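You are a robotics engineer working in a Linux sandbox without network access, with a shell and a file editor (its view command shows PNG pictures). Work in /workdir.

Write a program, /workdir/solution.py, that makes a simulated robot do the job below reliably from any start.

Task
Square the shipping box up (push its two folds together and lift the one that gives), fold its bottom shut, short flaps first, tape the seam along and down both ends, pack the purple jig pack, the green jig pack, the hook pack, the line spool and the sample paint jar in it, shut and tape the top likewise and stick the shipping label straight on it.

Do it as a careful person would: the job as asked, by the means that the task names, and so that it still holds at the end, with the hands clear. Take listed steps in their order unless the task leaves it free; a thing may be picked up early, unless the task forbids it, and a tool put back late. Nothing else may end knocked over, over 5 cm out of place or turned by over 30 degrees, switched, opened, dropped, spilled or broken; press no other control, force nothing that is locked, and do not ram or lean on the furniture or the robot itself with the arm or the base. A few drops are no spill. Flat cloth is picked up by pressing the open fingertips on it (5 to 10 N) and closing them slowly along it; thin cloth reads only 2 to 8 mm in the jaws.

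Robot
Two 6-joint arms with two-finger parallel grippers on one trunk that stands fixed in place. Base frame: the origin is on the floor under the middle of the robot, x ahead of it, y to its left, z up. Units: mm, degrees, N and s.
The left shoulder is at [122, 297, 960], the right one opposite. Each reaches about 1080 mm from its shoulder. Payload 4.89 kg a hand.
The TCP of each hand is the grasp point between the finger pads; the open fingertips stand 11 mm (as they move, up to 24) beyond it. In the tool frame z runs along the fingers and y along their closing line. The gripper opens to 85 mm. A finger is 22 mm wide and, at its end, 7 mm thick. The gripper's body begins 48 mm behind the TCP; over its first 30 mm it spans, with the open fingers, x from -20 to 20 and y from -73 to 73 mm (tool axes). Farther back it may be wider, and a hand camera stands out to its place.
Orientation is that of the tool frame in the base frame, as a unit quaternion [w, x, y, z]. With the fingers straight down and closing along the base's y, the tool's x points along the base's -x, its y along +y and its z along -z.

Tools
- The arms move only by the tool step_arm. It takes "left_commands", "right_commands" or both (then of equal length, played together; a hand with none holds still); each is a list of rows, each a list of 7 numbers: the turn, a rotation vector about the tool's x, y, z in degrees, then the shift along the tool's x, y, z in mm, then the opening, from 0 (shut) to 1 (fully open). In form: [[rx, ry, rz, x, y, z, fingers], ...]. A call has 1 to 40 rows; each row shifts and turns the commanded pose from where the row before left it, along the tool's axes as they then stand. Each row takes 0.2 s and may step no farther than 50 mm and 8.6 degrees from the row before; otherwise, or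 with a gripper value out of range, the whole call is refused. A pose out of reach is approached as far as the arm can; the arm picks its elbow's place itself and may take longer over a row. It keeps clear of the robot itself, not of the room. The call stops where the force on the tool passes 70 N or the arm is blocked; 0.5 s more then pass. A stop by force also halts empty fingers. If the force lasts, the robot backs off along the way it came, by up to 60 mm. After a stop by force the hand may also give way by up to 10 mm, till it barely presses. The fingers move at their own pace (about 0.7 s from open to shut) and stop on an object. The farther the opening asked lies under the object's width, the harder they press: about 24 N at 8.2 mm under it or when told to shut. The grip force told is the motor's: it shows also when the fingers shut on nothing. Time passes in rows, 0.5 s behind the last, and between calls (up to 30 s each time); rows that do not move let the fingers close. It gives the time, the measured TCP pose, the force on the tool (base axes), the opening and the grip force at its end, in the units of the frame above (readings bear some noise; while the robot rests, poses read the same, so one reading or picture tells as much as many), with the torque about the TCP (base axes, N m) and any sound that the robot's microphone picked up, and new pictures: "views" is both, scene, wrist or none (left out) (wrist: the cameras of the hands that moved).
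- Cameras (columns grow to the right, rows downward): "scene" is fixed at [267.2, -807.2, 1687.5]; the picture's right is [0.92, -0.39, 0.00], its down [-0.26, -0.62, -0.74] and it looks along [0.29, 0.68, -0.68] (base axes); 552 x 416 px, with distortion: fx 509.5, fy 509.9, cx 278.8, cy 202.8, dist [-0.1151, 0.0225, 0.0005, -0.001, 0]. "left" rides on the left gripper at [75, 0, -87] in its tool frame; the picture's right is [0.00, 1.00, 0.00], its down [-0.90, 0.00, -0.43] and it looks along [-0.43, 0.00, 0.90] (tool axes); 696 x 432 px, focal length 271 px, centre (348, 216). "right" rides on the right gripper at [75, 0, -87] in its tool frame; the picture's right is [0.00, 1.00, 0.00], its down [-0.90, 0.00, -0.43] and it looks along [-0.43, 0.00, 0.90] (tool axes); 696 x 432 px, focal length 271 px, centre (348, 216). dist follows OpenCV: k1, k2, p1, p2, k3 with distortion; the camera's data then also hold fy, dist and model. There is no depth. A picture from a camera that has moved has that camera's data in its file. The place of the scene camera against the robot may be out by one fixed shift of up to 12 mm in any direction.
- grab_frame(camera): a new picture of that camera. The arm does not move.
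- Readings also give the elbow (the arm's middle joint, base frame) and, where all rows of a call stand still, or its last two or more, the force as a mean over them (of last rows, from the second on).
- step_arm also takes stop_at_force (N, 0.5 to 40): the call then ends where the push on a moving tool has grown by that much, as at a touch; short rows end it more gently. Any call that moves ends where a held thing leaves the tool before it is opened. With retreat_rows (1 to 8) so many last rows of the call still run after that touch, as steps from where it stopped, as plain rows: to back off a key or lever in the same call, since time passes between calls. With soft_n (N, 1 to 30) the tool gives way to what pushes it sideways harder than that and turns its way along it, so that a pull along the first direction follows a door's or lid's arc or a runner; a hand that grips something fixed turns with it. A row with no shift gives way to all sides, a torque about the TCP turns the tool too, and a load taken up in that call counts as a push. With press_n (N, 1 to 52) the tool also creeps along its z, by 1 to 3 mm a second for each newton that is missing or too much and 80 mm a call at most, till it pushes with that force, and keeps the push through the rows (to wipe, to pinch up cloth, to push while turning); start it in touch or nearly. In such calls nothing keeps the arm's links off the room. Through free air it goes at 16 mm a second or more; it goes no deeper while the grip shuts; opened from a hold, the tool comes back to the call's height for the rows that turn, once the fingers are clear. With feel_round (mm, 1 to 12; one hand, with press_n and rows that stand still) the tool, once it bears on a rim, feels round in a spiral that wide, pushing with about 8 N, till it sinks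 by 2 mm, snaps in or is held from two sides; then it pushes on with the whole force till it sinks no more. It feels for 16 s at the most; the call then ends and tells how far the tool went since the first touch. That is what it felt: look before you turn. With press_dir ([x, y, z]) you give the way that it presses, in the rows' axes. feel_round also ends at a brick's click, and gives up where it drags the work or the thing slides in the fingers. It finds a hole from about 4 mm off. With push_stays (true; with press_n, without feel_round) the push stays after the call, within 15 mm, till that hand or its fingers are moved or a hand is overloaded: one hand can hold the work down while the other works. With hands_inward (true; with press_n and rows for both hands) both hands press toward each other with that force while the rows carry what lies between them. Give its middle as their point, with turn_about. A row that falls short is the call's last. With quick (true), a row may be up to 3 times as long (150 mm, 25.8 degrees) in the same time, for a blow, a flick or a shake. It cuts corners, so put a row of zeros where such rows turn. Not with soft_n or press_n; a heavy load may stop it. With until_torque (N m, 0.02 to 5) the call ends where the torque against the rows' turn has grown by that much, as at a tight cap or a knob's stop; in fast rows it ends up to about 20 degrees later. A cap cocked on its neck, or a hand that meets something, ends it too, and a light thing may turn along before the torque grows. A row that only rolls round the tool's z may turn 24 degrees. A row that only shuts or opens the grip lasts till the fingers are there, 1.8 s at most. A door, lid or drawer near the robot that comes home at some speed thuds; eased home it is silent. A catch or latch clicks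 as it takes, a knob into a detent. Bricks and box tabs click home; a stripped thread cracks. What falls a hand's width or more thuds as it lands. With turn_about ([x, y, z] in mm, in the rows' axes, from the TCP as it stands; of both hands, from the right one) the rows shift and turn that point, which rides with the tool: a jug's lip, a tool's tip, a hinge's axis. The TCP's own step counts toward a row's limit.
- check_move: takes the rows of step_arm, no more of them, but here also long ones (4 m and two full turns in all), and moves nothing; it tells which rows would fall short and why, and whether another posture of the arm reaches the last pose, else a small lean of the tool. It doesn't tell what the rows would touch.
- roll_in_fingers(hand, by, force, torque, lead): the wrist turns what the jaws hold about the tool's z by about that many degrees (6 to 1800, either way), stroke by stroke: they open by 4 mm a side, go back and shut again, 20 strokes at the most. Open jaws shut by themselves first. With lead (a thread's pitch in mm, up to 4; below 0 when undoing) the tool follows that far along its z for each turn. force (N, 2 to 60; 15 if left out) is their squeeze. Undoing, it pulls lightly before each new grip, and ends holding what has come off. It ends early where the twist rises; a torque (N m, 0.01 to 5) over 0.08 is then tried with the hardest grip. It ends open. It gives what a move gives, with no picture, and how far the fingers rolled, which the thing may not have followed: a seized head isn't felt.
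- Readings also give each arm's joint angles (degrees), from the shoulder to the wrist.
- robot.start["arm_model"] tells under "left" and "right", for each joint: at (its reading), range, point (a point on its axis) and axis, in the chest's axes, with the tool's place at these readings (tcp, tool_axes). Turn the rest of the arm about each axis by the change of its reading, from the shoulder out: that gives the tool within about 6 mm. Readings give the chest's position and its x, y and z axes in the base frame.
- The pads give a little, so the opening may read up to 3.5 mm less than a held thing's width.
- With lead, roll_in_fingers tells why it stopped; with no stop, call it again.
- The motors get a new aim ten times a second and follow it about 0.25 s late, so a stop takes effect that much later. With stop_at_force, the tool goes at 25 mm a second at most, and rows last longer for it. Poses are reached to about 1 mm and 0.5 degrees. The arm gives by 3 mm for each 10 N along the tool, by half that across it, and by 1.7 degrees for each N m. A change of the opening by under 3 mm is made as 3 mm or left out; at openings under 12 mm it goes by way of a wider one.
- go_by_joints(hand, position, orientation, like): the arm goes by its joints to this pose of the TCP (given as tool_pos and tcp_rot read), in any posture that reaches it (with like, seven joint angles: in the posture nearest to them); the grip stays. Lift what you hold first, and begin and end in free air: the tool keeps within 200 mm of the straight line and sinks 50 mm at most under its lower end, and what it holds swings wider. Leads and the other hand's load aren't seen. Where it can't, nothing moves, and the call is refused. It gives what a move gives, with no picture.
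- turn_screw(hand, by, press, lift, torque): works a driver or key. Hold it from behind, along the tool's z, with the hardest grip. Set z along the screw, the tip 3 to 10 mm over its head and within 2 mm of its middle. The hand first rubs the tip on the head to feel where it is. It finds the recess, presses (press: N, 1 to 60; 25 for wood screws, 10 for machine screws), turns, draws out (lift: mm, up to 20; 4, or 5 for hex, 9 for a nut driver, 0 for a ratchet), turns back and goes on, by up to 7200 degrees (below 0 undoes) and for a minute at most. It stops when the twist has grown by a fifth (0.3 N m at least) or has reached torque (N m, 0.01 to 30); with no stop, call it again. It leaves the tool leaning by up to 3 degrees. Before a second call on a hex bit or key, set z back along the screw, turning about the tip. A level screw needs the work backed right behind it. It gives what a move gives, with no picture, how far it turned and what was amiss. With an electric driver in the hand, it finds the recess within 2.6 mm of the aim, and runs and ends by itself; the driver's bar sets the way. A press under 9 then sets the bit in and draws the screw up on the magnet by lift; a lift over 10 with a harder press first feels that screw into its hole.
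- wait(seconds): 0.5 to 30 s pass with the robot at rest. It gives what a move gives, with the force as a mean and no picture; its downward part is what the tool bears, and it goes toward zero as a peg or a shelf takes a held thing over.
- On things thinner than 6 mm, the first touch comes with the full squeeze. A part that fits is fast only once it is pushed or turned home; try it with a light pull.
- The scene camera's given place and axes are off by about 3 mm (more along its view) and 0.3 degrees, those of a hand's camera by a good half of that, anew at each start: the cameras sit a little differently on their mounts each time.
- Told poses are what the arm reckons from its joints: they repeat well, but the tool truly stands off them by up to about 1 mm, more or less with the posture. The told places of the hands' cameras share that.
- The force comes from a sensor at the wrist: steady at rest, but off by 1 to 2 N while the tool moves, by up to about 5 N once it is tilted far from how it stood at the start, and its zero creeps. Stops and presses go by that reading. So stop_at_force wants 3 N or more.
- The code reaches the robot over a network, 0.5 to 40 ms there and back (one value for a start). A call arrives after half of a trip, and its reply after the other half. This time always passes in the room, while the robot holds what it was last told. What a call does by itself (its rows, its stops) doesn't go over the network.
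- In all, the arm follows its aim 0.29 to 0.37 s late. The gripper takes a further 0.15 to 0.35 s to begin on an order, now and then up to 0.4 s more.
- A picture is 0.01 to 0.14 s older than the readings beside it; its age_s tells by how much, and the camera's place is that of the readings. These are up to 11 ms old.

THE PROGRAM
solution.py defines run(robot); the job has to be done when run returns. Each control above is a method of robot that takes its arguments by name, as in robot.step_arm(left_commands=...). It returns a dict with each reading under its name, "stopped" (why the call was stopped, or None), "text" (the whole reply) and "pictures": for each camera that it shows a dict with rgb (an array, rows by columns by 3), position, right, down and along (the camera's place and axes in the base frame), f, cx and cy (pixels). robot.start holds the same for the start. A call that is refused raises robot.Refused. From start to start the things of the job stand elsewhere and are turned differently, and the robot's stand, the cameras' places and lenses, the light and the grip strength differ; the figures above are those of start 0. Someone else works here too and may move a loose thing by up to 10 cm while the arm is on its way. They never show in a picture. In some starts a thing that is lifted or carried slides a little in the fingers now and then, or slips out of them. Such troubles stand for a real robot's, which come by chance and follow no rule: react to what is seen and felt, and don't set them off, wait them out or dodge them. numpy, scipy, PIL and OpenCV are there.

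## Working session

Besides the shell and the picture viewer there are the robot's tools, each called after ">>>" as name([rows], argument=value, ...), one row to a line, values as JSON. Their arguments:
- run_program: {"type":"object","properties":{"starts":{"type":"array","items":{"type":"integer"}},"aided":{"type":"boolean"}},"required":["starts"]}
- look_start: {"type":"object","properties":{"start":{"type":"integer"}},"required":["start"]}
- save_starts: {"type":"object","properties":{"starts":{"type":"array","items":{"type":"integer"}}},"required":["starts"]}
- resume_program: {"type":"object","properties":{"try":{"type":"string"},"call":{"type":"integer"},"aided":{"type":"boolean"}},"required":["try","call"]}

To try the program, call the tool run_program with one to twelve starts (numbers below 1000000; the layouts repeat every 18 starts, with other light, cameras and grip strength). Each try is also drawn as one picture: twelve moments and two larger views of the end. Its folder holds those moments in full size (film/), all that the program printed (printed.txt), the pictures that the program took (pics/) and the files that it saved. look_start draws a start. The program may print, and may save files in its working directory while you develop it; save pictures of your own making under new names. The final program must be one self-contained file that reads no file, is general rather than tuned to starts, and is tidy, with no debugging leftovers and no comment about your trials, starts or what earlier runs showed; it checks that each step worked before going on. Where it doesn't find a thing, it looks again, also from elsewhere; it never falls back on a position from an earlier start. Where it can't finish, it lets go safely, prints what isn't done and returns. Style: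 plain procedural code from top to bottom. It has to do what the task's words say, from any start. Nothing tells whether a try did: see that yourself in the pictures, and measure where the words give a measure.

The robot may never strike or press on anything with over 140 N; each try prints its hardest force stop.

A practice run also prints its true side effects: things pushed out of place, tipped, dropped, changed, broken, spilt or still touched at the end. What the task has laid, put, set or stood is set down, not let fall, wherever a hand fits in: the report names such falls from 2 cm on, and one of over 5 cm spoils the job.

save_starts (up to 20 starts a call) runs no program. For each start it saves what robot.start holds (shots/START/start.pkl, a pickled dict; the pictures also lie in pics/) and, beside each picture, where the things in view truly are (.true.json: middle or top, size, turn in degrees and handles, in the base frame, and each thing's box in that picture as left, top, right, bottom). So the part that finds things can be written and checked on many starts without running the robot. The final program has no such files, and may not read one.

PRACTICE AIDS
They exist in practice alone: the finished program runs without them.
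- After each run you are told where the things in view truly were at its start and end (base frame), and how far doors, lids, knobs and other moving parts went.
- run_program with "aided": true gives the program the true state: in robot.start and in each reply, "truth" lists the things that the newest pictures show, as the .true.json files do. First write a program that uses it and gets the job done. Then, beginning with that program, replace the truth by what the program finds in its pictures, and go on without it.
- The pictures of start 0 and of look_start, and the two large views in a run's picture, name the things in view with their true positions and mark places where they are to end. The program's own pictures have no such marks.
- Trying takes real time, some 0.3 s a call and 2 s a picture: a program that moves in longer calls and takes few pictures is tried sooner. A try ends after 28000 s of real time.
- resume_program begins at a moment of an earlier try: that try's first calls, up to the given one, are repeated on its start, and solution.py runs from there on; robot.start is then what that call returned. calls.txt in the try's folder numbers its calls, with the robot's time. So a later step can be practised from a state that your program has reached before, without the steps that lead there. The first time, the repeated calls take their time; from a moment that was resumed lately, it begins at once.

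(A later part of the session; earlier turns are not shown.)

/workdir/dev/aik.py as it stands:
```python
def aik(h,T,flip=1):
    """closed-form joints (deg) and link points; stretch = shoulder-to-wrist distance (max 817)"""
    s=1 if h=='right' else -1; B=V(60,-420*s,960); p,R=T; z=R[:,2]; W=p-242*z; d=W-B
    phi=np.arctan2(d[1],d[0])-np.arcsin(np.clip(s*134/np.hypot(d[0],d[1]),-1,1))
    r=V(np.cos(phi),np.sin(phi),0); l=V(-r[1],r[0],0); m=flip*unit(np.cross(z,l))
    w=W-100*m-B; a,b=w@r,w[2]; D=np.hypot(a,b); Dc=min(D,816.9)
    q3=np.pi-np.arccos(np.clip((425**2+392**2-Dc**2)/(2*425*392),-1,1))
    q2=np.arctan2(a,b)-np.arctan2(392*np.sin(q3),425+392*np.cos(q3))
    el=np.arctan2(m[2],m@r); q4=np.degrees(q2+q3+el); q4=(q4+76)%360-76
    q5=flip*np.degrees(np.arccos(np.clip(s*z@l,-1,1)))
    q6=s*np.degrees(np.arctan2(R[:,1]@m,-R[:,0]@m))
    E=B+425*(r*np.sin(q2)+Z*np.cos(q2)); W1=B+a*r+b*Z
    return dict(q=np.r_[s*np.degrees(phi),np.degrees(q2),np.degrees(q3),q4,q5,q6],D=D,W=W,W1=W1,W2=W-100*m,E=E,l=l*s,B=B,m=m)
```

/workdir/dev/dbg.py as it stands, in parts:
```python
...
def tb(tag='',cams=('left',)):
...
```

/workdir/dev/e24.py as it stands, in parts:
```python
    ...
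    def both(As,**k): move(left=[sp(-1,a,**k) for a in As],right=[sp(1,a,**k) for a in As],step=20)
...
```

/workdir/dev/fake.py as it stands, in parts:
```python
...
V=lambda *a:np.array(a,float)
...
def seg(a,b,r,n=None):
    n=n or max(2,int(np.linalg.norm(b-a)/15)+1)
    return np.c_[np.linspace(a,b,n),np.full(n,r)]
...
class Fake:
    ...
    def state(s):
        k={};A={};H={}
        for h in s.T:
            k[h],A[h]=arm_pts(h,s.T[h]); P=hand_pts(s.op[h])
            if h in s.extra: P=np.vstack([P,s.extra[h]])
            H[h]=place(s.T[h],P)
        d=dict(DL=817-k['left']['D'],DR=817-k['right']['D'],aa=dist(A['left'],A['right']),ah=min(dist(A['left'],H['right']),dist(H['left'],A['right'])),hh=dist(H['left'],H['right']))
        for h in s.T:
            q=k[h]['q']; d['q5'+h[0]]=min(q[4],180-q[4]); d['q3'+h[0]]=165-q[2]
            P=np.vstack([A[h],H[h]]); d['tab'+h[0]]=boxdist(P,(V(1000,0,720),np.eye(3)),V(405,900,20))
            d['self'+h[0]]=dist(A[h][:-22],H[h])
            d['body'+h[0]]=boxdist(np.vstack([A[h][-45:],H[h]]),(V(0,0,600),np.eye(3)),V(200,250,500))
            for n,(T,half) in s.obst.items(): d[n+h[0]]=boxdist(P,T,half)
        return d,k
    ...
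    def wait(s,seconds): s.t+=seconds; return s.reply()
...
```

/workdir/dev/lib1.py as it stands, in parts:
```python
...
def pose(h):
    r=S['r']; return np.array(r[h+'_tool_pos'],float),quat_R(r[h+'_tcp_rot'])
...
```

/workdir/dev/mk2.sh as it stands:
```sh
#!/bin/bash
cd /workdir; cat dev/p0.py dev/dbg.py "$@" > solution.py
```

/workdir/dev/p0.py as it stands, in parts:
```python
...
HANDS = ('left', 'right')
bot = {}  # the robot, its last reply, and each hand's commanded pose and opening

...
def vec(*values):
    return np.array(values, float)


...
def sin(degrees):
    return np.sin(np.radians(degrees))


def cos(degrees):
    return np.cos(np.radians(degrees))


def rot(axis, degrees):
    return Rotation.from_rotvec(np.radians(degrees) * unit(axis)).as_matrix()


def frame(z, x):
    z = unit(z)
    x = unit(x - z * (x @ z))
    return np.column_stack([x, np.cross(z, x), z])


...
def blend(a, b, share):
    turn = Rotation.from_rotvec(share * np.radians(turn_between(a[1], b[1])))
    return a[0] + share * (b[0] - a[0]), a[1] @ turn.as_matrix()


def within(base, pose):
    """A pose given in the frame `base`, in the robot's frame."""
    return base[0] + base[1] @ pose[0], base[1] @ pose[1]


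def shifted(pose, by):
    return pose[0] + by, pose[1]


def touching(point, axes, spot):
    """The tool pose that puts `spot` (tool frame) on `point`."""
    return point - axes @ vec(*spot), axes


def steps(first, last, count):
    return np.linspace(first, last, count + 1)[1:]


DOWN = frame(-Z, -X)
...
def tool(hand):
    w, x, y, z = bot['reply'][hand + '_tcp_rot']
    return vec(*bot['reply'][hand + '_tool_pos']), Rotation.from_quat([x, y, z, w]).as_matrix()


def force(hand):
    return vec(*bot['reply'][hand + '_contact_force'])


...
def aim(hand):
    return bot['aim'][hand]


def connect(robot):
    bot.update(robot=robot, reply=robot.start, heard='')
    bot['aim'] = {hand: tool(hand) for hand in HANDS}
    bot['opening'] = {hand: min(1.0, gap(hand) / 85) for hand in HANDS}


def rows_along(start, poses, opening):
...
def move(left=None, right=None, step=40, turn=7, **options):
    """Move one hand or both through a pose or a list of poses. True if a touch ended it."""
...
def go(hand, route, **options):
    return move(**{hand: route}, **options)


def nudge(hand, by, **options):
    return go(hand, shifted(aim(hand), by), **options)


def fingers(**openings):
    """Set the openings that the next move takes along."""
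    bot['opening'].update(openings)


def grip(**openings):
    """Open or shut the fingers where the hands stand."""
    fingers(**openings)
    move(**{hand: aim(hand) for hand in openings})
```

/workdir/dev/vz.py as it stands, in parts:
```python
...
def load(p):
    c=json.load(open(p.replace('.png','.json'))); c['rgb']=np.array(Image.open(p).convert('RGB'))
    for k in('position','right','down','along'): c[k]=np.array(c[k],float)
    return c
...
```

View /tmp/m.png

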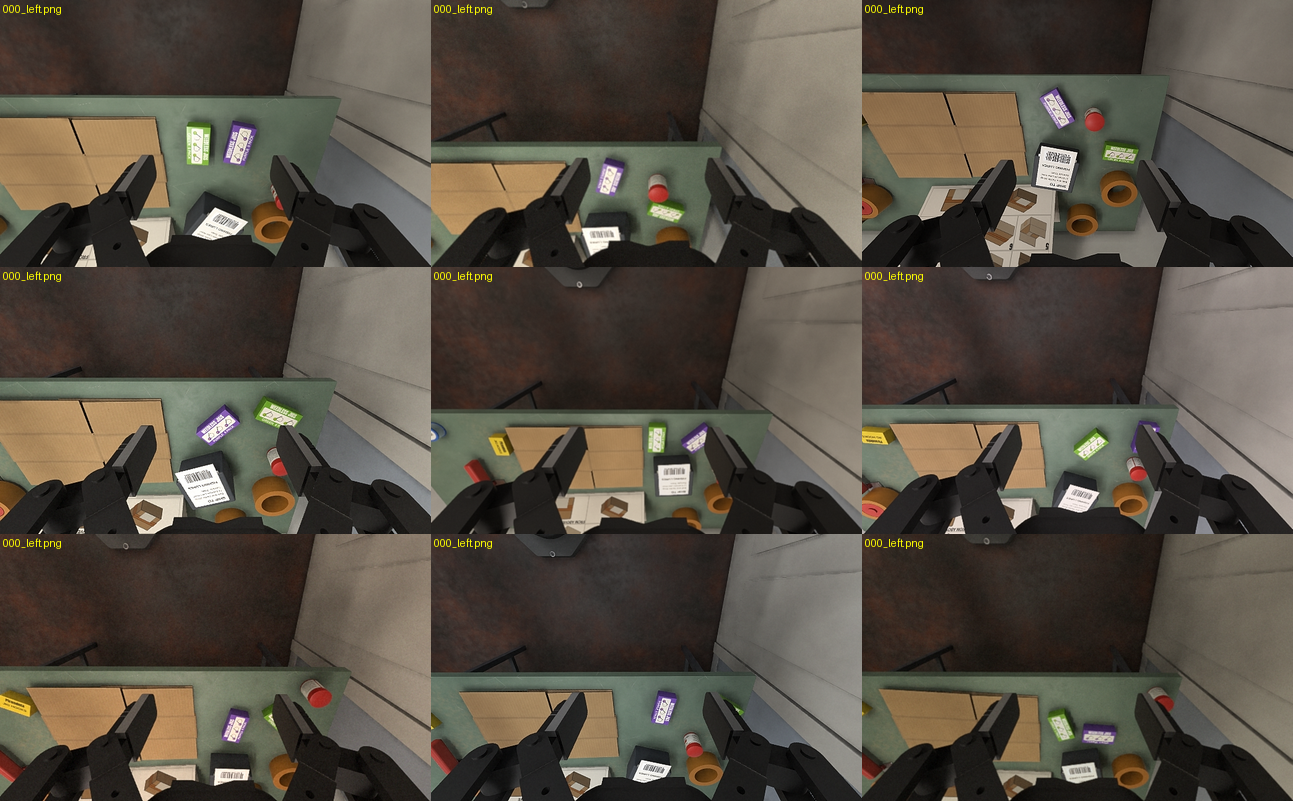

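```bash
cd /workdir; cat > dev/p_square.py <<'E'

# ---------------------------------------------------------------- squaring the box
# `flat` is the frame on the table at the middle of the left fold: x away from the robot, y to the left.

def open_tube(flat, goal):
    """Squeeze the two folds, lift the right one, and draw the box to `goal` while it opens."""
    def left_tip(at, y, z=1.5, lean=0):
        return within(at, touching(vec(0, y, z), rot(X, -lean) @ DOWN, (0, -7, SHUT_TIP)))

    def right_tip(at, y, z=1.5, lean=0):
        return within(at, touching(vec(0, y, z), rot(X, lean) @ DOWN, (0, 7, SHUT_TIP)))

    def under_wall(at, angle, radius=170, lower=0, lean=40):
        return right_tip(at, -240 - radius * cos(angle) - 2 * sin(angle), 3 + radius * sin(angle) - lower, lean)

    fingers(left=0, right=0)
    move(left=left_tip(flat, 15, 110), right=right_tip(flat, -435, 110))
    move(left=left_tip(flat, 15), right=right_tip(flat, -435), step=20)
    move(left=left_tip(flat, 3), right=right_tip(flat, -423))
    move(left=left_tip(flat, -14), right=right_tip(flat, -410), step=2)
    tb('squeezed', ())
    go('right', right_tip(flat, -410, 19.5), step=3)
    move(left=left_tip(flat, 0), right=right_tip(flat, -418, 35), step=3)
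    tb('lifted', ())
    shares = steps(0, 1, 16)
    move(left=[left_tip(blend(flat, goal, s), 0, 1.5 + 7 * s, 36 * s) for s in shares],
         right=[under_wall(blend(flat, goal, s), 14 + 36 * s, 180 - 10 * s, 12 - 12 * s, 40 * s) for s in shares])
    go('right', [under_wall(goal, a) for a in steps(50, 83, 11)])
    tb('open', ())
    go('right', [under_wall(goal, a) for a in steps(83, 12, 14)] + [under_wall(goal, 12, 215)])
    move(left=[left_tip(goal, 15, 30, 36), left_tip(goal, 40, 170, 10)], right=under_wall(goal, 40, 260))


def stand_tube_up(goal, box):
    """Take the short bottom flaps, bend the tube past square, and stand it bottom up at `box`."""
    tube = shifted(goal, goal[1] @ vec(0, -116, 0))

    def right_flap(angle, back=0):
        up = vec(0, -cos(angle), sin(angle))
        return within(tube, (vec(-107 - back, -HALF_LENGTH, 3) + 90 * up, frame(X, -up)))

    def left_flap(back=0, above=0):
        return within(tube, (vec(-107 - back, HALF_LENGTH, 93 + above), frame(vec(cos(15), 0, -sin(15)), -Z)))

    fingers(right=0.5)
    go('right', [shifted(right_flap(17, 70), 90 * Z), right_flap(17, 60)])
    go('right', right_flap(17), step=15)
    grip(right=0)
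    tb('gripped', ())
    go('right', [right_flap(a) for a in steps(17, 133, 23)])
    bot['robot'].wait(seconds=15)
    fingers(left=0.5)
    go('right', [right_flap(a) for a in steps(133, 90, 9)])
    go('left', [left_flap(68, 110), left_flap(63, 17)])
    go('left', left_flap(), step=15)
    grip(left=0)
    tb('both')
    middle = within(tube, (93 * Z, np.eye(3)))
    held = {hand: relative(middle, aim(hand)) for hand in HANDS}
    upright = vec(*box[0][:2], TABLE + 148), tube[1] @ rot(Y, 90)
    poses = []
    for s in steps(0, 1, 18):
        place, axes = blend(middle, upright, s)
        poses.append((vec(*place[:2], TABLE + 136 * sin(90 * s) + 93 * cos(90 * s) + min(12, 60 * s)), axes))
    turned = upright[0], box[1] @ rot(Z, -90) @ rot(Y, 90)
    turned = upright[0], box[1] @ rot(Z, 90) @ rot(Y, 90)
    poses += [blend(upright, turned, s) for s in steps(0, 1, 15)]
    move(**{hand: [within(pose, held[hand]) for pose in poses] for hand in HANDS})
    tb('up', ())
    move(**{hand: shifted(aim(hand), -12 * Z) for hand in HANDS}, step=4)
    grip(left=0.4, right=0.4)
    move(**{hand: shifted(aim(hand), 75 * Z) for hand in HANDS}, step=20)
    tb('stands')
E
cat > dev/p_close.py <<'E'

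# ---------------------------------------------------------------- shutting four flaps
# `box` is the frame in the middle of the shut face: x along the seam, away from the robot, y to the left.

def on_flap(outward, angle, radius, along=0, clear=2):
    """A point over the outer face of the flap on the side `outward`, folded by `angle`."""
    hinge = outward * HALF_LENGTH - 6 * Z if outward[0] else outward * HALF_WIDTH - 2 * Z
    up, out = cos(angle) * Z - sin(angle) * outward, cos(angle) * outward + sin(angle) * Z
    return hinge + radius * up + clear * out + along * (Y if outward[0] else X)


def fold_short_flaps(box):
    """Fold both short flaps at once; the left hand's open fingers end up holding both."""
    def far(angle, clear=2):
        axes = rot(Y, -15 * max(0, 1 - angle / 60)) @ rot(Z, 90) @ DOWN
        return within(box, touching(on_flap(X, angle, 70, 30, clear), axes, (0, -42.5 - 3 * sin(angle), OPEN_TIP)))

    def near(angle, clear=2):
        axes = rot(Y, -55) @ rot(Z, 180) @ DOWN
        return within(box, touching(on_flap(-X, angle, 62 - 10 * sin(angle) ** 4, -25, clear), axes, (-11, 0, SHUT_TIP)))

    fingers(left=1, right=0)
    move(left=shifted(far(0, 18), 55 * Z), right=shifted(near(0, 60), box[1] @ vec(0, -200, 60)))
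    move(left=far(0, 18), right=[near(0, 40), near(0, 18)])
    tb('pre', ())
    angles = steps(0, 92, 18)
    move(left=[far(0)] + [far(min(a, 50 + 0.5 * (a - 50))) for a in angles], right=[near(0)] + [near(a) for a in angles], step=10)
    tb('mid')
    go('left', [far(a) for a in steps(71, 93, 5)])
    tb('short')
    nudge('right', box[1] @ vec(-130, 0, 50))


def fold_long_flaps(box):
    """Fold both long flaps; the left hand ends up holding them flat, a finger on each."""
    def right_flap(angle, along=-118):
        return within(box, (on_flap(-Y, angle, 74, along, 0), rot(X, -angle) @ frame(vec(1, 0, TILT), -Z)))

    def left_flap(angle, clear=2):
        return within(box, touching(on_flap(Y, angle, 66, HOLD_X, clear), DOWN, (0, 22.5 + 3 * sin(angle), HALF_OPEN_TIP)))

    fingers(right=0.5)
    go('right', right_flap(0, -185))
    go('right', right_flap(0), step=15)
    grip(right=0)
    go('right', [right_flap(a) for a in steps(0, 75, 15)])
    tb('A')
    nudge('left', 115 * Z)
    fingers(left=0.53)
    go('left', [shifted(left_flap(0, 20), 50 * Z), left_flap(0, 20)])
    go('left', [left_flap(0)] + [left_flap(a) for a in steps(0, 73, 15)], step=10)
    tb('B')
    grip(right=0.1)
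    go('right', right_flap(75, -200), step=15)
    go('left', [left_flap(a) for a in steps(73, 90, 4)] + [left_flap(90, -3)])
    tb('flat')
TILT,HOLD_X=0.2,-50
E
python - <<'E'
s=open('/workdir/dev/p0.py').read()
s=s.replace("bot = {}","""TABLE = 740
HALF_LENGTH, HALF_WIDTH = 122, 92  # from the box's middle to the middle of its walls
SHUT_TIP, HALF_OPEN_TIP, OPEN_TIP = 24, 21, 11  # how far the fingertips stand beyond the TCP
bot = {}""")
s=s.replace("def shifted(",'''def relative(base, pose):
    """A pose given in the robot's frame, in the frame `base`."""
    return base[1].T @ (pose[0] - base[0]), base[1].T @ pose[1]


def shifted(''')
open('/workdir/dev/p0.py','w').write(s)
s=open('/workdir/dev/fake.py').read()
s=s.replace("d['q3'+h[0]]=165-q[2]","d['q3'+h[0]]=165-q[2]; d['q6'+h[0]]=170-abs(q[5])").replace("q3=10,","q3=10,q6=10,")
open('/workdir/dev/fake.py','w').write(s)
E
python - <<'E'
import pickle
d=pickle.load(open('/workdir/shots/0/start.pkl','rb'))
for h in d['arm_model']:
    m=d['arm_model'][h]
    print(h,[ (j['range']) for j in m['joints']] if isinstance(m,dict) and 'joints' in m else m)
E
grep -h -i "fall short\|robot's\|itself" runs/*/printed.txt | cut -c1-200 | sort | uniq | head -20
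```

```text
left {'at': [-26.64, 7.88, 0.0, 103.64, 111.54, 89.99, -26.69], 'range': [[-170.0, 170.0], [-95.0, 112.0], [0.0, 0.0], [2.0, 164.0], [-66.0, 273.0], [-170.0, 170.0], [-175.0, 175.0]], 'point': [[60.0, 420.0, 0.0], [121.9, 296.7, 0.0], [121.9, 296.7, 0.0], [115.2, 439.9, 421.0], [441.2, 603.4, 277.2], [498.1, 489.9, 277.2], [587.5, 534.7, 177.2]], 'axis': [[0.0, 0.0, -1.0], [-0.4484, 0.8938, 0.0], [0.0, 0.0, 0.0], [-0.4484, 0.8938, 0.0], [0.4484, -0.8938, 0.0], [0.8938, 0.4484, 0.0003], [-0.0003, 0.0, 1.0]], 'slides': [False, False, False, False, False, False, False], 'tcp': [587.6, 534.7, 35.2], 'tool_axes': [[-1.0, 0.0008, -0.0003], [0.0008, 1.0, 0.0], [0.0003, 0.0, -1.0]]}
right {'at': [29.11, 21.5, 0.0, 71.85, 93.43, 90.0, 29.09], 'range': [[-170.0, 170.0], [-95.0, 112.0], [0.0, 0.0], [2.0, 164.0], [-66.0, 273.0], [-170.0, 170.0], [-175.0, 175.0]], 'point': [[60.0, -420.0, 0.0], [-7.1, -299.4, 0.0], [-7.1, -299.4, 0.0], [192.7, -338.1, 395.4], [534.6, -147.8, 372.6], [472.8, -36.8, 372.6], [560.3, 11.9, 272.7]], 'axis': [[0.0, 0.0, 1.0], [-0.4864, 0.8737, 0.0], [0.0, 0.0, 0.0], [-0.4864, 0.8737, 0.0], [0.4864, -0.8737, 0.0], [-0.8737, -0.4864, -0.0015], [0.0013, 0.0007, -1.0]], 'slides': [False, False, False, False, False, False, False], 'tcp': [560.5, 12.0, 130.7], 'tool_axes': [[-1.0, -0.0003, -0.0013], [-0.0003, 1.0, 0.0007], [0.0013, 0.0007, -1.0]]}
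CHK pin left hand would fall short: row 2 (row 2: the arm would meet the robot's body; short by 9.0 mm and 3.0 degrees; another posture of the arm reaches the last pose)
{'stopped': None, 'text': 'right hand would fall short: row 1 (row 1: joint 3 at its end (1 is at the shoulder); short by 381.0 mm and 0.0 degrees; no clear posture reaches the last pose from here)', 
```

```bash
cd /workdir; python - <<'E'
s=open('dev/p_square.py').read()
s=s.replace("    turned = upright[0], box[1] @ rot(Z, -90) @ rot(Y, 90)\n","")
open('dev/p_square.py','w').write(s)
s=open('dev/p_close.py').read()
s=s.replace("""        axes = rot(Y, -55) @ rot(Z, 180) @ DOWN
        return within(box, touching(on_flap(-X, angle, 62 - 10 * sin(angle) ** 4, -25, clear), axes, (-11, 0, SHUT_TIP)))
""","""        point = on_flap(-X, angle, 62 - 10 * sin(angle) ** 4, -25, clear + 11 * abs(sin(angle - 45)))
        return within(box, touching(point, rot(Y, -45) @ DOWN, (0, 0, SHUT_TIP)))
""")
open('dev/p_close.py','w').write(s)
s=open('dev/fake.py').read()
s=s.replace("d['q6'+h[0]]=170-abs(q[5])","d['q6'+h[0]]=175-abs(q[5]); d['q4'+h[0]]=min(q[3]+66,273-q[3])").replace("q6=10,","q6=10,q4=10,")
open('dev/fake.py','w').write(s)
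E
cat > dev/p_tape.py <<'E'

# ---------------------------------------------------------------- taping
# The gun's frame: x from the handle to the nose, y toward the roll's side, z along the roll's axle.

GUN_GRIP = vec(-55, -16, -3), frame(vec(1, 0, -1), X)
ROLLER = vec(142.5, -51.5, 0)
OVER_GUN = vec(720, -200, 1020), rot(Z, 165) @ frame(vec(0, 0, -1), -X)


def take_gun(gun):
    pose = within(gun, GUN_GRIP)
    fingers(right=0.6)
    go('right', [(OVER_GUN[0], rot(Z, 80) @ DOWN), OVER_GUN, shifted(pose, 90 * Z)])
    go('right', pose, step=15)
    grip(right=0)
    nudge('right', 150 * Z, step=15)


def put_gun_back(gun):
    pose = within(gun, GUN_GRIP)
    go('right', [shifted(pose, 150 * Z), shifted(pose, 12 * Z)], step=25)
    go('right', shifted(pose, -3 * Z), step=3)
    grip(right=0.6)
    go('right', [shifted(pose, 90 * Z), OVER_GUN, (OVER_GUN[0], rot(Z, 80) @ DOWN), PARK['right']])


def tape_seam(box):
    """Roll one strip up the far end, along the seam and down the near end, and cut it."""
    def roller(x, z, pitch, y=0):
        axes = rot(X, 90) @ rot(Z, -pitch)
        return within(box, within((vec(x, y, z) - axes @ ROLLER, axes), GUN_GRIP))

    def report(tag):
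        print(tag, (box[1].T @ force('right')).round(), relative(box, within(tool('right'), relative(GUN_GRIP, (ROLLER, np.eye(3)))))[0].round(), bot['heard']); bot['heard'] = ''

    end, radius, tail = 124, 11, 52
    go('right', [roller(120, 60, 60, -170), roller(end + 22, 40, 70), roller(end + 22, -tail, 78)], step=25)
    report('free')
    go('right', roller(end + radius - 5, -tail, 78), step=3)
    report('far')
    go('right', roller(end + radius - 5, 0, 78), step=5)
    report('up')
    go('right', [roller(end + 6 * cos(a), 6 * sin(a), 78) for a in steps(0, 90, 4)] + [roller(75, 5, 78)], step=5)
    report('top')
    tb('top')
    nudge('left', 40 * Z)
    brace = within(box, touching(vec(-20, 86, -7), rot(X, -25) @ rot(Z, 90) @ DOWN, (0, 0, HALF_OPEN_TIP)))
    go('left', [shifted(aim('left'), box[1] @ vec(0, 110, 0)), shifted(brace, 40 * Z), shifted(brace, 12 * Z)])
    go('left', shifted(brace, 3 * Z), step=3)
    tb('brace')
    go('right', roller(0, 5, 60), step=8)
    report('mid')
    go('right', roller(-end, 5, 35), step=8)
    report('end')
    go('right', [roller(-end - 6 * sin(a), 6 * cos(a), 35) for a in steps(0, 90, 4)] + [roller(-end - 6, -tail, 35)], step=5)
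    report('down')
    tb('down')
    for pitch in (45, 55, 65):
        go('right', roller(-end - 6 - max(0, pitch - 45) * 0.4, -tail, pitch), turn=3)
        report(pitch)
    go('right', roller(-end - 45, -tail, 60), step=8)
    report('off')
    go('right', [roller(-end - 45, 40, 50), roller(-60, 80, 45, -220)], step=25)
    report('away')
    nudge('left', 60 * Z)
    tb('taped')
E
cat > dev/p_flip.py <<'E'

# ---------------------------------------------------------------- turning the box over

def quarter_turn(box, below, ahead):
    """Tip the box away from the robot between both hands; `below` and `ahead` are its reaches from its walls' middle."""
    def hands(angle, off, lift=0):
        middle = vec(*box[0][:2], TABLE + below * cos(angle) + ahead * sin(angle) + lift), box[1] @ rot(Y, angle + PITCH)
        return {hand: within(middle, touching(side * (HALF_WIDTH + 2 + off) * Y,
                                              frame(vec(cos(TOE), -side * sin(TOE), 0), side * Y), (-11, 0, 18)))
                for hand, side in zip(HANDS, (1, -1))}

    def both(poses, **options):
        move(**{hand: [pose[hand] for pose in poses] for hand in HANDS}, **options)

    fingers(left=0.7, right=0.7)
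    both([hands(0, 30, 50), hands(0, 12)])
    both([hands(0, -5)], step=3)
    tb('squeeze')
    both([hands(a, -5, 10 * min(1, a / 10)) for a in steps(0, 90, 18)])
    tb('turned', ())
    both([hands(90, -5, -1)], step=3)
    both([hands(90, 8)], step=3)
    both([hands(90, 30, 10)])
    tb('let go')


def turn_over(box):
    quarter_turn(box, 137, 124)
    quarter_turn(box, 124, 47)
    move(**{hand: shifted(aim(hand), 190 * Z) for hand in HANDS})
PITCH,TOE=15,35
E
cat > dev/p_pack.py <<'E'

# ---------------------------------------------------------------- packing

# name: hand, size (length, width, height), place in the box (along, across, height of its foot), lean of the hand
GOODS = {
    'purple jig pack': ('left', (95, 50, 28), (42, -28, 4), 0),
    'green jig pack': ('left', (95, 50, 28), (-42, -28, 4), 0),
    'hook pack': ('right', (70, 42, 24), (42, -22, 32), 0),
    'line spool': ('right', (54, 54, 24), (-42, -22, 32), 0),
    'sample paint jar': ('left', (48, 48, 55), (0, 48, 4), -15),
}
E
cat > dev/main0.py <<'E'
PARK = {'left': (vec(600, 500, 1080), DOWN), 'right': (vec(600, -220, 1080), DOWN)}
CX,CY,PSI=750,130,-15
def part1(flat,edge):
    goal=(vec(edge+90,280,TABLE),np.eye(3)); box=(vec(CX,CY,924),rot(Z,PSI))
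    open_tube(flat,goal); stand_tube_up(goal,box)
def part2(gun,z=924):
    box=(vec(CX,CY,z),rot(Z,PSI))
    move(left=(vec(700,330,1110),rot(Z,45)@DOWN),right=(vec(750,-120,1090),rot(Z,30)@DOWN))
    fold_short_flaps(box); fold_long_flaps(box)
def part3(gun,z=924):
    box=(vec(CX,CY,z),rot(Z,PSI))
    take_gun(gun); tb('gun',()); tape_seam(box); go('left',PARK['left']); put_gun_back(gun)
def part4():
    turn_over((vec(CX,CY,924),rot(Z,PSI)))
E
cat > dev/sim.py <<'E'
import sys
exec(open('/workdir/dev/fake.py').read())
for f in('p0','dbg','p_square','p_close','p_tape','p_flip','p_pack','main0'): exec(open(f'/workdir/dev/{f}.py').read())
def tb(tag,*a,**k):
    if r.verbose: print('['+tag+']',f'{r.t:.0f}s')
import builtins
def gunpts():
    P=[seg(V(-153,-16,0),V(-45,-16,0),14)]+[seg(V(39+36*np.cos(a),9+36*np.sin(a),-8),V(39+36*np.cos(a),9+36*np.sin(a),8),18) for a in np.arange(0,6.28,0.5)]+[seg(V(90,-30,w),V(142.5,-51.5,w),11) for w in(-18,0,18)]+[seg(V(90,0,w),V(131,-25,w),6) for w in(-22,0,22)]
    return place(relative(GUN_GRIP,(V(0,0,0),np.eye(3))),np.vstack(P))
_ts=tape_seam
def tape_seam(box):
    r.extra['right']=gunpts(); p=globals().get('print'); globals()['print']=lambda *a,**k:builtins.print(*a,**k) if str(a[0]).startswith(('   call','[')) else (r.verbose and builtins.print('[',a[0],']'))
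    _ts(box); globals()['print']=builtins.print; r.extra.pop('right')
E
cat > /tmp/t3.py <<'E'
exec(open('/workdir/dev/sim.py').read())
r=Fake(0,1); connect(r)
gun=(vec(933,-153,769),rot(Z,-5))
part1((vec(774,410,740),np.eye(3)),600); part2(gun); part3(gun); part4()
move(**PARK); part2(gun,835); part3(gun,835)
E
python /tmp/t3.py
```

```text
   call 2 l+r tabl=1 tabr=1  q6 -12,19
   call 3 l+r tabl=1 tabr=1  q6 -11,20
   call 4 l+r tabl=1 tabr=1  q6 -9,21
[squeezed] 7s
   call 5 r tabl=1 tabr=4  q6 -9,21
   call 6 l+r tabl=1  q6 -11,20
[lifted] 10s
   call 7 l+r tabl=1  q6 -17,5
   call 8 r tabl=1  q6 -17,14
[open] 17s
   call 9 r tabl=1  q6 -17,-7
   call 10 l+r tabl=6  q6 -8,-6
   call 11 r q4r=3 selfr=13 bodyr=16  q6 -8,73
   call 12 r q4r=5 tabr=-1 selfr=19 bodyr=41  q6 -8,73
   call 13 r q4r=8  q6 -8,73
[gripped] 28s
   call 14 r q4r=9 selfr=2  q6 -8,-43
   call 15 r selfr=2  q6 -8,0
   call 16 l q4l=-8 bodyl=21  q6 -0,0
   call 17 l q4l=-5 bodyl=36  q6 -0,0
   call 18 l q4l=3  q6 -0,0
[both] 56s
   call 19 l+r DR=-77  q6 81,-50
[up] 63s
   call 20 l+r DR=-76  q6 81,-50
   call 21 l+r DR=-74  q6 81,-50
   call 22 l+r DR=-99  q6 81,-50
[stands] 66s
   call 23 l+r DR=-72  q6 41,-17
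   call 24 l+r bodyr=49  q6 86,48
   call 25 l+r aa=26 bodyr=51  q6 86,55
[pre] 73s
   call 26 l+r aa=55  q6 85,49
[mid] 77s
   call 27 l aa=70  q6 85,49
[short] 79s
   call 28 r aa=30  q6 85,60
   call 29 r aa=32 selfr=-35 bodyr=30  q6 85,-26
   call 30 r selfr=-32  q6 85,-21
   call 31 r selfr=-19  q6 85,-21
   call 32 r selfr=-19  q6 85,-79
[A] 88s
   call 33 l selfr=5  q6 85,-79
   call 34 l selfr=5  q6 -10,-79
   call 35 l selfr=5  q6 -3,-79
[B] 96s
   call 36 r selfr=5  q6 -3,-79
   call 37 r selfr=-9 bodyr=55  q6 -3,-80
   call 38 l selfr=-9 bodyr=55  q6 -3,-80
[flat] 100s
   call 39 r q6r=7 selfr=-3  q6 -3,-168
   call 40 r q6r=7 tabr=6  q6 -3,-168
   call 41 r q6r=7 tabr=2  q6 -3,-168
   call 42 r q6r=7  q6 -3,-168
[gun] 112s
[ free ]
[ far ]
[ up ]
   call 46 r aa=62 ah=19  q6 -3,-50
[ top ]
[top] 126s
   call 47 l aa=56 ah=20  q6 -3,-50
   call 48 l ah=45  q6 70,-50
[brace] 132s
   call 50 r hh=23  q6 70,-52
[ mid ]
   call 51 r hh=23 bodyr=41  q6 70,-58
[ end ]
   call 52 r bodyr=36  q6 70,-58
[ down ]
[down] 145s
   call 53 r bodyr=44  q6 70,-52
[ 45 ]
[ 55 ]
[ 65 ]
[ off ]
[ away ]
[taped] 155s
   call 60 r q6r=7  q6 -23,-168
   call 61 r q6r=7 tabr=-1  q6 -23,-168
   call 62 r q6r=7 tabr=3  q6 -23,-168
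   call 63 r q6r=7  q6 -23,7
[squeeze] 180s
[turned] 184s
[let go] 188s
[squeeze] 193s
[turned] 197s
[let go] 200s
   call 79 l+r bodyr=10  q6 86,48
   call 80 l+r aa=63 bodyr=23  q6 86,55
[pre] 212s
[mid] 216s
   call 82 l aa=70  q6 85,49
[short] 218s
   call 83 r aa=58  q6 85,60
   call 84 r aa=62 selfr=-38 bodyr=30  q6 85,-26
   call 85 r selfr=-34  q6 85,-21
   call 86 r selfr=-20  q6 85,-21
   call 87 r selfr=-21  q6 85,-79
[A] 227s
   call 88 l selfr=2  q6 85,-79
   call 89 l selfr=2  q6 -10,-79
   call 90 l selfr=2  q6 -3,-79
[B] 236s
   call 91 r selfr=2  q6 -3,-79
   call 92 r selfr=-13 bodyr=55  q6 -3,-80
   call 93 l selfr=-13 bodyr=55  q6 -3,-80
[flat] 239s
   call 94 r q6r=7 selfr=-5  q6 -3,-168
   call 95 r q6r=7 tabr=6  q6 -3,-168
   call 96 r q6r=7 tabr=2  q6 -3,-168
   call 97 r q6r=7  q6 -3,-168
[gun] 252s
[ free ]
[ far ]
[ up ]
   call 101 r aa=62 ah=19  q6 -3,-50
[ top ]
[top] 265s
   call 102 l aa=56 ah=20  q6 -3,-50
   call 103 l ah=45  q6 70,-50
[brace] 271s
   call 105 r hh=23  q6 70,-52
[ mid ]
   call 106 r hh=23 bodyr=41  q6 70,-58
[ end ]
   call 107 r bodyr=36  q6 70,-58
[ down ]
[down] 285s
   call 108 r bodyr=44  q6 70,-52
[ 45 ]
[ 55 ]
[ 65 ]
[ off ]
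   call 112 r bodyr=55  q6 70,-65
[ away ]
[taped] 294s
   call 115 r q6r=7  q6 -23,-168
   call 116 r q6r=7 tabr=-1  q6 -23,-168
   call 117 r q6r=7 tabr=3  q6 -23,-168
   call 118 r q6r=7  q6 -23,7
```

```bash
cd /workdir; cat > /tmp/t4.py <<'E'
exec(open('/workdir/dev/sim.py').read())
r=Fake(0,1); connect(r)
def st(h,T,op=0):
    r.T[h]=T; r.op[h]=op; d,k=r.state(); return {n:round(v) for n,v in d.items() if n[-1].lower()==h[0] and n not in('aa','ah','hh')}
for th in(17,90,133):
    up=vec(0,-cos(th),sin(th)); print(th,st('right',(vec(628,42,743)+90*up,frame(X,-up))))
print('e13 pre',st('right',(vec(560,-50,850),frame(X,vec(0,cos(17),-sin(17))))))
print('e16 left',st('left',(vec(560,286,880),frame(vec(cos(15),0,-sin(15)),-Z))),st('left',(vec(565,286,850),frame(vec(cos(15),0,-sin(15)),-Z))))
box=(vec(747,79,924),np.eye(3))
for a,al in((0,-180),(0,-118),(75,-118),(75,-188)):
    print('e19',a,al,st('right',within(box,(on_flap(-Y,a,74,al,0),rot(X,-a)@frame(vec(1,0,-0.2),-Z)))))
RP=frame(vec(1,-0.2,-0.8),vec(-1,0,-1))
print('pin',st('left',(vec(480,330,880),RP)),st('left',touching(vec(560,200,800),RP,(0,0,24))))
E
python /tmp/t4.py; grep -n "def via" -A12 dev/lib1.py; grep -h CHK runs/*/printed.txt | cut -c1-250 | sort | uniq | head
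```

```text
17 {'DR': 257, 'q5r': 57, 'q3r': 72, 'q6r': 102, 'q4r': 13, 'tabr': -5, 'selfr': 47, 'bodyr': 131}
90 {'DR': 223, 'q5r': 49, 'q3r': 78, 'q6r': 175, 'q4r': 25, 'tabr': 54, 'selfr': 36, 'bodyr': 131}
133 {'DR': 165, 'q5r': 44, 'q3r': 91, 'q6r': 132, 'q4r': 32, 'tabr': 32, 'selfr': 10, 'bodyr': 131}
e13 pre {'DR': 338, 'q5r': 52, 'q3r': 57, 'q6r': 102, 'q4r': 10, 'tabr': 100, 'selfr': 32, 'bodyr': 63}
e16 left {'DL': 551, 'q5l': 90, 'q3l': 23, 'q6l': 175, 'q4l': 5, 'tabl': 125, 'selfl': 89, 'bodyl': 61} {'DL': 533, 'q5l': 90, 'q3l': 26, 'q6l': 175, 'q4l': 2, 'tabl': 94, 'selfl': 86, 'bodyl': 66}
e19 0 -180 {'DR': 373, 'q5r': 50, 'q3r': 51, 'q6r': 165, 'q4r': 45, 'tabr': 228, 'selfr': 46, 'bodyr': 65}
e19 0 -118 {'DR': 333, 'q5r': 55, 'q3r': 58, 'q6r': 167, 'q4r': 48, 'tabr': 198, 'selfr': 52, 'bodyr': 115}
e19 75 -118 {'DR': 211, 'q5r': 34, 'q3r': 81, 'q6r': 104, 'q4r': 44, 'tabr': 115, 'selfr': -3, 'bodyr': 127}
e19 75 -188 {'DR': 247, 'q5r': 29, 'q3r': 73, 'q6r': 105, 'q4r': 40, 'tabr': 162, 'selfr': -15, 'bodyr': 67}
pin {'DL': 687, 'q5l': 65, 'q3l': 3, 'q6l': 161, 'q4l': 39, 'tabl': 155, 'selfl': 113, 'bodyl': 49} {'DL': 550, 'q5l': 88, 'q3l': 23, 'q6l': 169, 'q4l': 37, 'tabl': 66, 'selfl': 93, 'bodyl': 43}
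64:def via(h,*ws,step=40,turn=7):
65-    a=S['cmd'][h];o=[]
66-    for w in ws: o+=line(a,w,step,turn); a=o[-1]
67-    return o
68-def go(left=None,right=None,step=40,turn=7,**kw):
69-    T={h:(np.array(t[0],float),t[1]) for h,t in(('left',left),('right',right)) if t is not None}
70-    n=max(nrows(S['cmd'][h],t,step,turn) for h,t in T.items())
71-    return play({h:[interp(S['cmd'][h],t,(k+1)/n) for k in range(n)] for h,t in T.items()},**kw)
72-def shift(h,d,**kw):
73-    p,R=S['cmd'][h]; return go(**{h:(p+np.array(d,float),R)},**kw)
74-def grip(h,o,**kw):
75-    S['open'][h]=o; return play({h:[S['cmd'][h]]},**kw)
76-def show(tag='',hs='lr'):
CHK pin left hand would fall short: row 2 (row 2: the arm would meet the robot's body; short by 9.0 mm and 3.0 degrees; another posture of the arm reaches the last pose)
```

```bash
cd /workdir; cat > dev/e25.py <<'E'
import re,pickle
def run(robot):
    connect(robot); out=[]
    FWD=frame(X,-Z); FU=frame(X,Z)
    cases=[('right',DOWN,y,z) for y in(-200,-100,0,100) for z in(600,800,1000)]+[('right',FWD,y,z) for y in(-100,0,100) for z in(800,1000)]+[('right',rot(Y,-45)@DOWN,y,z) for y in(0,130) for z in(850,980)]+[('left',frame(vec(1,0,-1),-X),y,z) for y in(100,200,300) for z in(800,900)]
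    for h,R,y,z in cases:
        pre=[(vec(580,-150,1000) if h=='right' else vec(580,450,1000),rot(Y,-30)@DOWN),(vec(680,y,z),R)]
        P=pre+[(vec(x,y,z),R) for x in np.arange(660,100,-15.)]
        t=robot.check_move(**{h+'_commands':rows_along(aim(h),P,0)})['text']
        m=re.search(r'\(row (\d+): ([^;]*);',t)
        if m: k=int(m.group(1))-1; out.append((h,P[k],m.group(2),k)); 
    pickle.dump(out,open('body.pkl','wb')); print(len(out))
E
dev/mk2.sh dev/e25.py
```

```text
(no output)
```

>>> run_program(starts=[0])

```text
start 0: the program ran to its end; ended at 0 s after 28 calls; force stops 0; side effects: none; picture: runs/033_start0/film.png
truly, at the start (base frame, mm): shipping box middle [774.0, 290.0, 742.0], turned -90.0 degrees; jig pack middle [697.0, 589.0, 754.0], turned 168.0 degrees; shipping box inside top [734.0, 290.0, 833.0], turned -90.0 degrees; jig pack middle [698.0, 499.0, 754.0], turned -4.0 degrees; hook pack middle [681.0, -78.0, 752.0], turned -58.0 degrees; line spool middle [656.0, -291.0, 752.0], turned 163.0 degrees; sample paint jar middle [837.0, 708.0, 767.0], turned 7.0 degrees; shipping label middle [909.0, 542.0, 815.0], turned -121.0 degrees; shipping box left bottom flap middle [687.0, 320.0, 749.0], turned to 0.0 degrees (shut 90.0, open 0.0); shipping box front bottom flap middle [683.0, 290.0, 742.0], turned to 0.0 degrees (shut 90.0, open 0.0); shipping box back bottom flap middle [683.0, 110.0, 752.0], turned to 0.0 degrees (shut 90.0, open 0.0); shipping box right bottom flap middle [687.0, 80.0, 745.0], turned to -0.0 degrees (shut 90.0, open 0.0); shipping box left wall middle [774.0, 320.0, 749.0], turned to 2.0 degrees (shut 90.0, open 0.0); label feeder middle [924.0, 533.0, 777.0], turned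 -121.0 degrees; shipping box right wall middle [774.0, 80.0, 745.0], turned to 2.0 degrees (shut 90.0, open 0.0); shipping box back wall middle [774.0, 110.0, 752.0], turned to 178.0 degrees (shut 90.0, open 0.0)
truly, at the end (base frame, mm): shipping box middle [774.0, 290.0, 742.0], turned -90.0 degrees; jig pack middle [697.0, 589.0, 754.0], turned 168.0 degrees; shipping box inside top [734.0, 290.0, 833.0], turned -90.0 degrees; jig pack middle [698.0, 499.0, 754.0], turned -4.0 degrees; hook pack middle [681.0, -78.0, 752.0], turned -58.0 degrees; line spool middle [656.0, -291.0, 752.0], turned 163.0 degrees; sample paint jar middle [837.0, 708.0, 767.0], turned 7.0 degrees; shipping label middle [909.0, 542.0, 815.0], turned -121.0 degrees; shipping box left bottom flap middle [687.0, 320.0, 749.0], turned to 0.0 degrees (shut 90.0, open 0.0); shipping box front bottom flap middle [683.0, 290.0, 742.0], turned to 0.0 degrees (shut 90.0, open 0.0); shipping box back bottom flap middle [683.0, 110.0, 752.0], turned to 0.0 degrees (shut 90.0, open 0.0); shipping box right bottom flap middle [687.0, 80.0, 745.0], turned to -0.0 degrees (shut 90.0, open 0.0); shipping box left wall middle [774.0, 320.0, 749.0], turned to 2.0 degrees (shut 90.0, open 0.0); label feeder middle [924.0, 533.0, 777.0], turned -121.0 degrees; shipping box right wall middle [774.0, 80.0, 745.0], turned to 2.0 degrees (shut 90.0, open 0.0); shipping box back wall middle [774.0, 110.0, 752.0], turned to 178.0 degrees (shut 90.0, open 0.0)
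truly, parts that move: shipping box left bottom flap turns from 90 (shut) to 0 (open) degrees: 0 at the start, 0 to 0 on the way, 0 at the end; shipping box front bottom flap turns from 90 (shut) to 0 (open) degrees: 0 at the start, 0 to 0 on the way, 0 at the end; shipping box back bottom flap turns from 90 (shut) to 0 (open) degrees: 0 at the start, 0 to 0 on the way, 0 at the end; shipping box right bottom flap turns from 90 (shut) to 0 (open) degrees: -0 at the start, -0 to -0 on the way, -0 at the end; shipping box left wall turns from 90 (shut) to 0 (open) degrees: 2 at the start, 2 to 2 on the way, 2 at the end; shipping box right wall turns from 90 (shut) to 0 (open) degrees: 2 at the start, 2 to 2 on the way, 2 at the end; shipping box back wall turns from 90 (shut) to 0 (open) degrees: 178 at the start, 178 to 178 on the way, 178 at the end
23
```

```bash
cd /workdir; cat > /tmp/t5.py <<'E'
exec(open('/workdir/dev/sim.py').read())
import glob
r=Fake(0,1); connect(r)
for h,T,why,k in pickle.load(open(sorted(glob.glob('runs/*/body.pkl')+glob.glob('runs/*/*/body.pkl'))[-1],'rb')):
    r.T[h]=T; r.op[h]=0; d,K=r.state(); K=K[h]
    print(h[0],k,T[0],T[1][:,2].round(1)*10,why[-22:],'W',K['W'],'W2',K['W2'],'W1',K['W1'],{n[:-1]:round(v) for n,v in d.items() if n[:-1] in('self','body','q4','q3') and n[-1]==h[0]})
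E
python /tmp/t5.py
```

```text
r 29 [ 255. -200.  600.] [ -0.  -0. -10.]  meet the robot's body W [ 255. -200.  842.] W2 [ 162. -236.  842.] W1 [ 211. -361.  842.] {'q3': 13, 'q4': 62, 'self': 91, 'body': -62}
r 33 [ 195. -200.  800.] [ -0.  -0. -10.]  meet the robot's body W [ 195. -200. 1042.] W2 [ 106. -246. 1042.] W1 [ 167. -365. 1042.] {'q3': 5, 'q4': 124, 'self': 82, 'body': -84}
r 33 [ 195. -100.  600.] [ -0.  -0. -10.]  meet the robot's body W [ 195. -100.  842.] W2 [ 124. -170.  842.] W1 [ 217. -266.  842.] {'q3': 20, 'q4': 75, 'self': 91, 'body': -118}
r 35 [ 165. -100.  800.] [ -0.  -0. -10.]  meet the robot's body W [ 165. -100. 1042.] W2 [  99. -175. 1042.] W1 [ 199. -264. 1042.] {'q3': 17, 'q4': 122, 'self': 91, 'body': -132}
r 33 [195.   0. 600.] [ -0.  -0. -10.]  meet the robot's body W [195.   0. 842.] W2 [137. -81. 842.] W1 [ 246. -159.  842.] {'q3': 34, 'q4': 92, 'self': 91, 'body': -114}
r 35 [165.   0. 800.] [ -0.  -0. -10.]  meet the robot's body W [ 165.    0. 1042.] W2 [ 112.  -85. 1042.] W1 [ 225. -156. 1042.] {'q3': 31, 'q4': 125, 'self': 91, 'body': -132}
r 33 [195. 100. 600.] [ -0.  -0. -10.]  meet the robot's body W [195. 100. 842.] W2 [147.  13. 842.] W1 [264. -52. 842.] {'q3': 49, 'q4': 106, 'self': 91, 'body': -103}
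r 35 [165. 100. 800.] [ -0.  -0. -10.]  meet the robot's body W [ 165.  100. 1042.] W2 [ 121.   10. 1042.] W1 [ 241.  -49. 1042.] {'q3': 47, 'q4': 131, 'self': 91, 'body': -132}
r 10 [ 540. -100.  800.] [10.  0.  0.] (1 is at the shoulder) W [ 298. -100.  800.] W2 [ 298. -100.  700.] W1 [ 372. -211.  700.] {'q3': 53, 'q4': -1, 'self': 29, 'body': 43}
r 20 [ 390. -100. 1000.] [10.  0.  0.]  meet the robot's body W [ 148. -100. 1000.] W2 [ 148. -100.  900.] W1 [ 252. -185.  900.] {'q3': 29, 'q4': 8, 'self': 12, 'body': -107}
r 14 [480.   0. 800.] [10.  0.  0.]  meet the robot's body W [238.   0. 800.] W2 [238.   0. 700.] W1 [341. -86. 700.] {'q3': 62, 'q4': 8, 'self': 12, 'body': -17}
r 18 [ 420.    0. 1000.] [10.  0.  0.]  meet the robot's body W [ 178.    0. 1000.] W2 [178.   0. 900.] W1 [290. -74. 900.] {'q3': 47, 'q4': 22, 'self': 7, 'body': -77}
r 13 [495. 100. 800.] [10.  0.  0.]  meet the robot's body W [253. 100. 800.] W2 [253. 100. 700.] W1 [364.  24. 700.] {'q3': 79, 'q4': 22, 'self': 8, 'body': -2}
r 17 [ 435.  100. 1000.] [10.  0.  0.]  meet the robot's body W [ 193.  100. 1000.] W2 [193. 100. 900.] W1 [310.  35. 900.] {'q3': 65, 'q4': 33, 'self': -3, 'body': -62}
r 35 [165.   0. 850.] [ 7.  0. -7.]  meet the robot's body W [  -6.    0. 1021.] W2 [ -22.  -97. 1005.] W1 [ 110. -119. 1005.] {'q3': 29, 'q4': 108, 'self': 46, 'body': -183}
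r 35 [165.   0. 980.] [ 7.  0. -7.]  meet the robot's body W [  -6.    0. 1151.] W2 [ -22.  -97. 1135.] W1 [ 110. -119. 1135.] {'q3': 36, 'q4': 134, 'self': 46, 'body': -121}
r 35 [165. 130. 850.] [ 7.  0. -7.]  meet the robot's body W [  -6.  130. 1021.] W2 [ -18.   32. 1009.] W1 [ 114.   15. 1009.] {'q3': 50, 'q4': 121, 'self': 45, 'body': -160}
r 35 [165. 130. 980.] [ 7.  0. -7.]  meet the robot's body W [  -6.  130. 1151.] W2 [ -18.   32. 1139.] W1 [ 114.   15. 1139.] {'q3': 56, 'q4': 140, 'self': 45, 'body': -121}
l 27 [285. 100. 800.] [ 7.  0. -7.]  meet the robot's body W [114. 100. 971.] W2 [ 65. 172. 922.] W1 [176. 247. 922.] {'q3': 15, 'q4': 60, 'self': 54, 'body': -152}
l 23 [345. 200. 800.] [ 7.  0. -7.]  meet the robot's body W [174. 200. 971.] W2 [108. 238. 906.] W1 [175. 354. 906.] {'q3': 5, 'q4': 27, 'self': 70, 'body': -80}
l 22 [360. 200. 900.] [ 7.  0. -7.]  meet the robot's body W [ 189.  200. 1071.] W2 [ 123.  235. 1005.] W1 [ 185.  353. 1005.] {'q3': 5, 'q4': 67, 'self': 71, 'body': -75}
l 16 [450. 300. 800.] [ 7.  0. -7.]  meet the robot's body W [279. 300. 971.] W2 [208. 295. 900.] W1 [200. 429. 900.] {'q3': 6, 'q4': 23, 'self': 93, 'body': 3}
l 16 [450. 300. 900.] [ 7.  0. -7.]  meet the robot's body W [ 279.  300. 1071.] W2 [ 208.  295. 1000.] W1 [ 200.  429. 1000.] {'q3': 5, 'q4': 61, 'self': 93, 'body': 3}
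```

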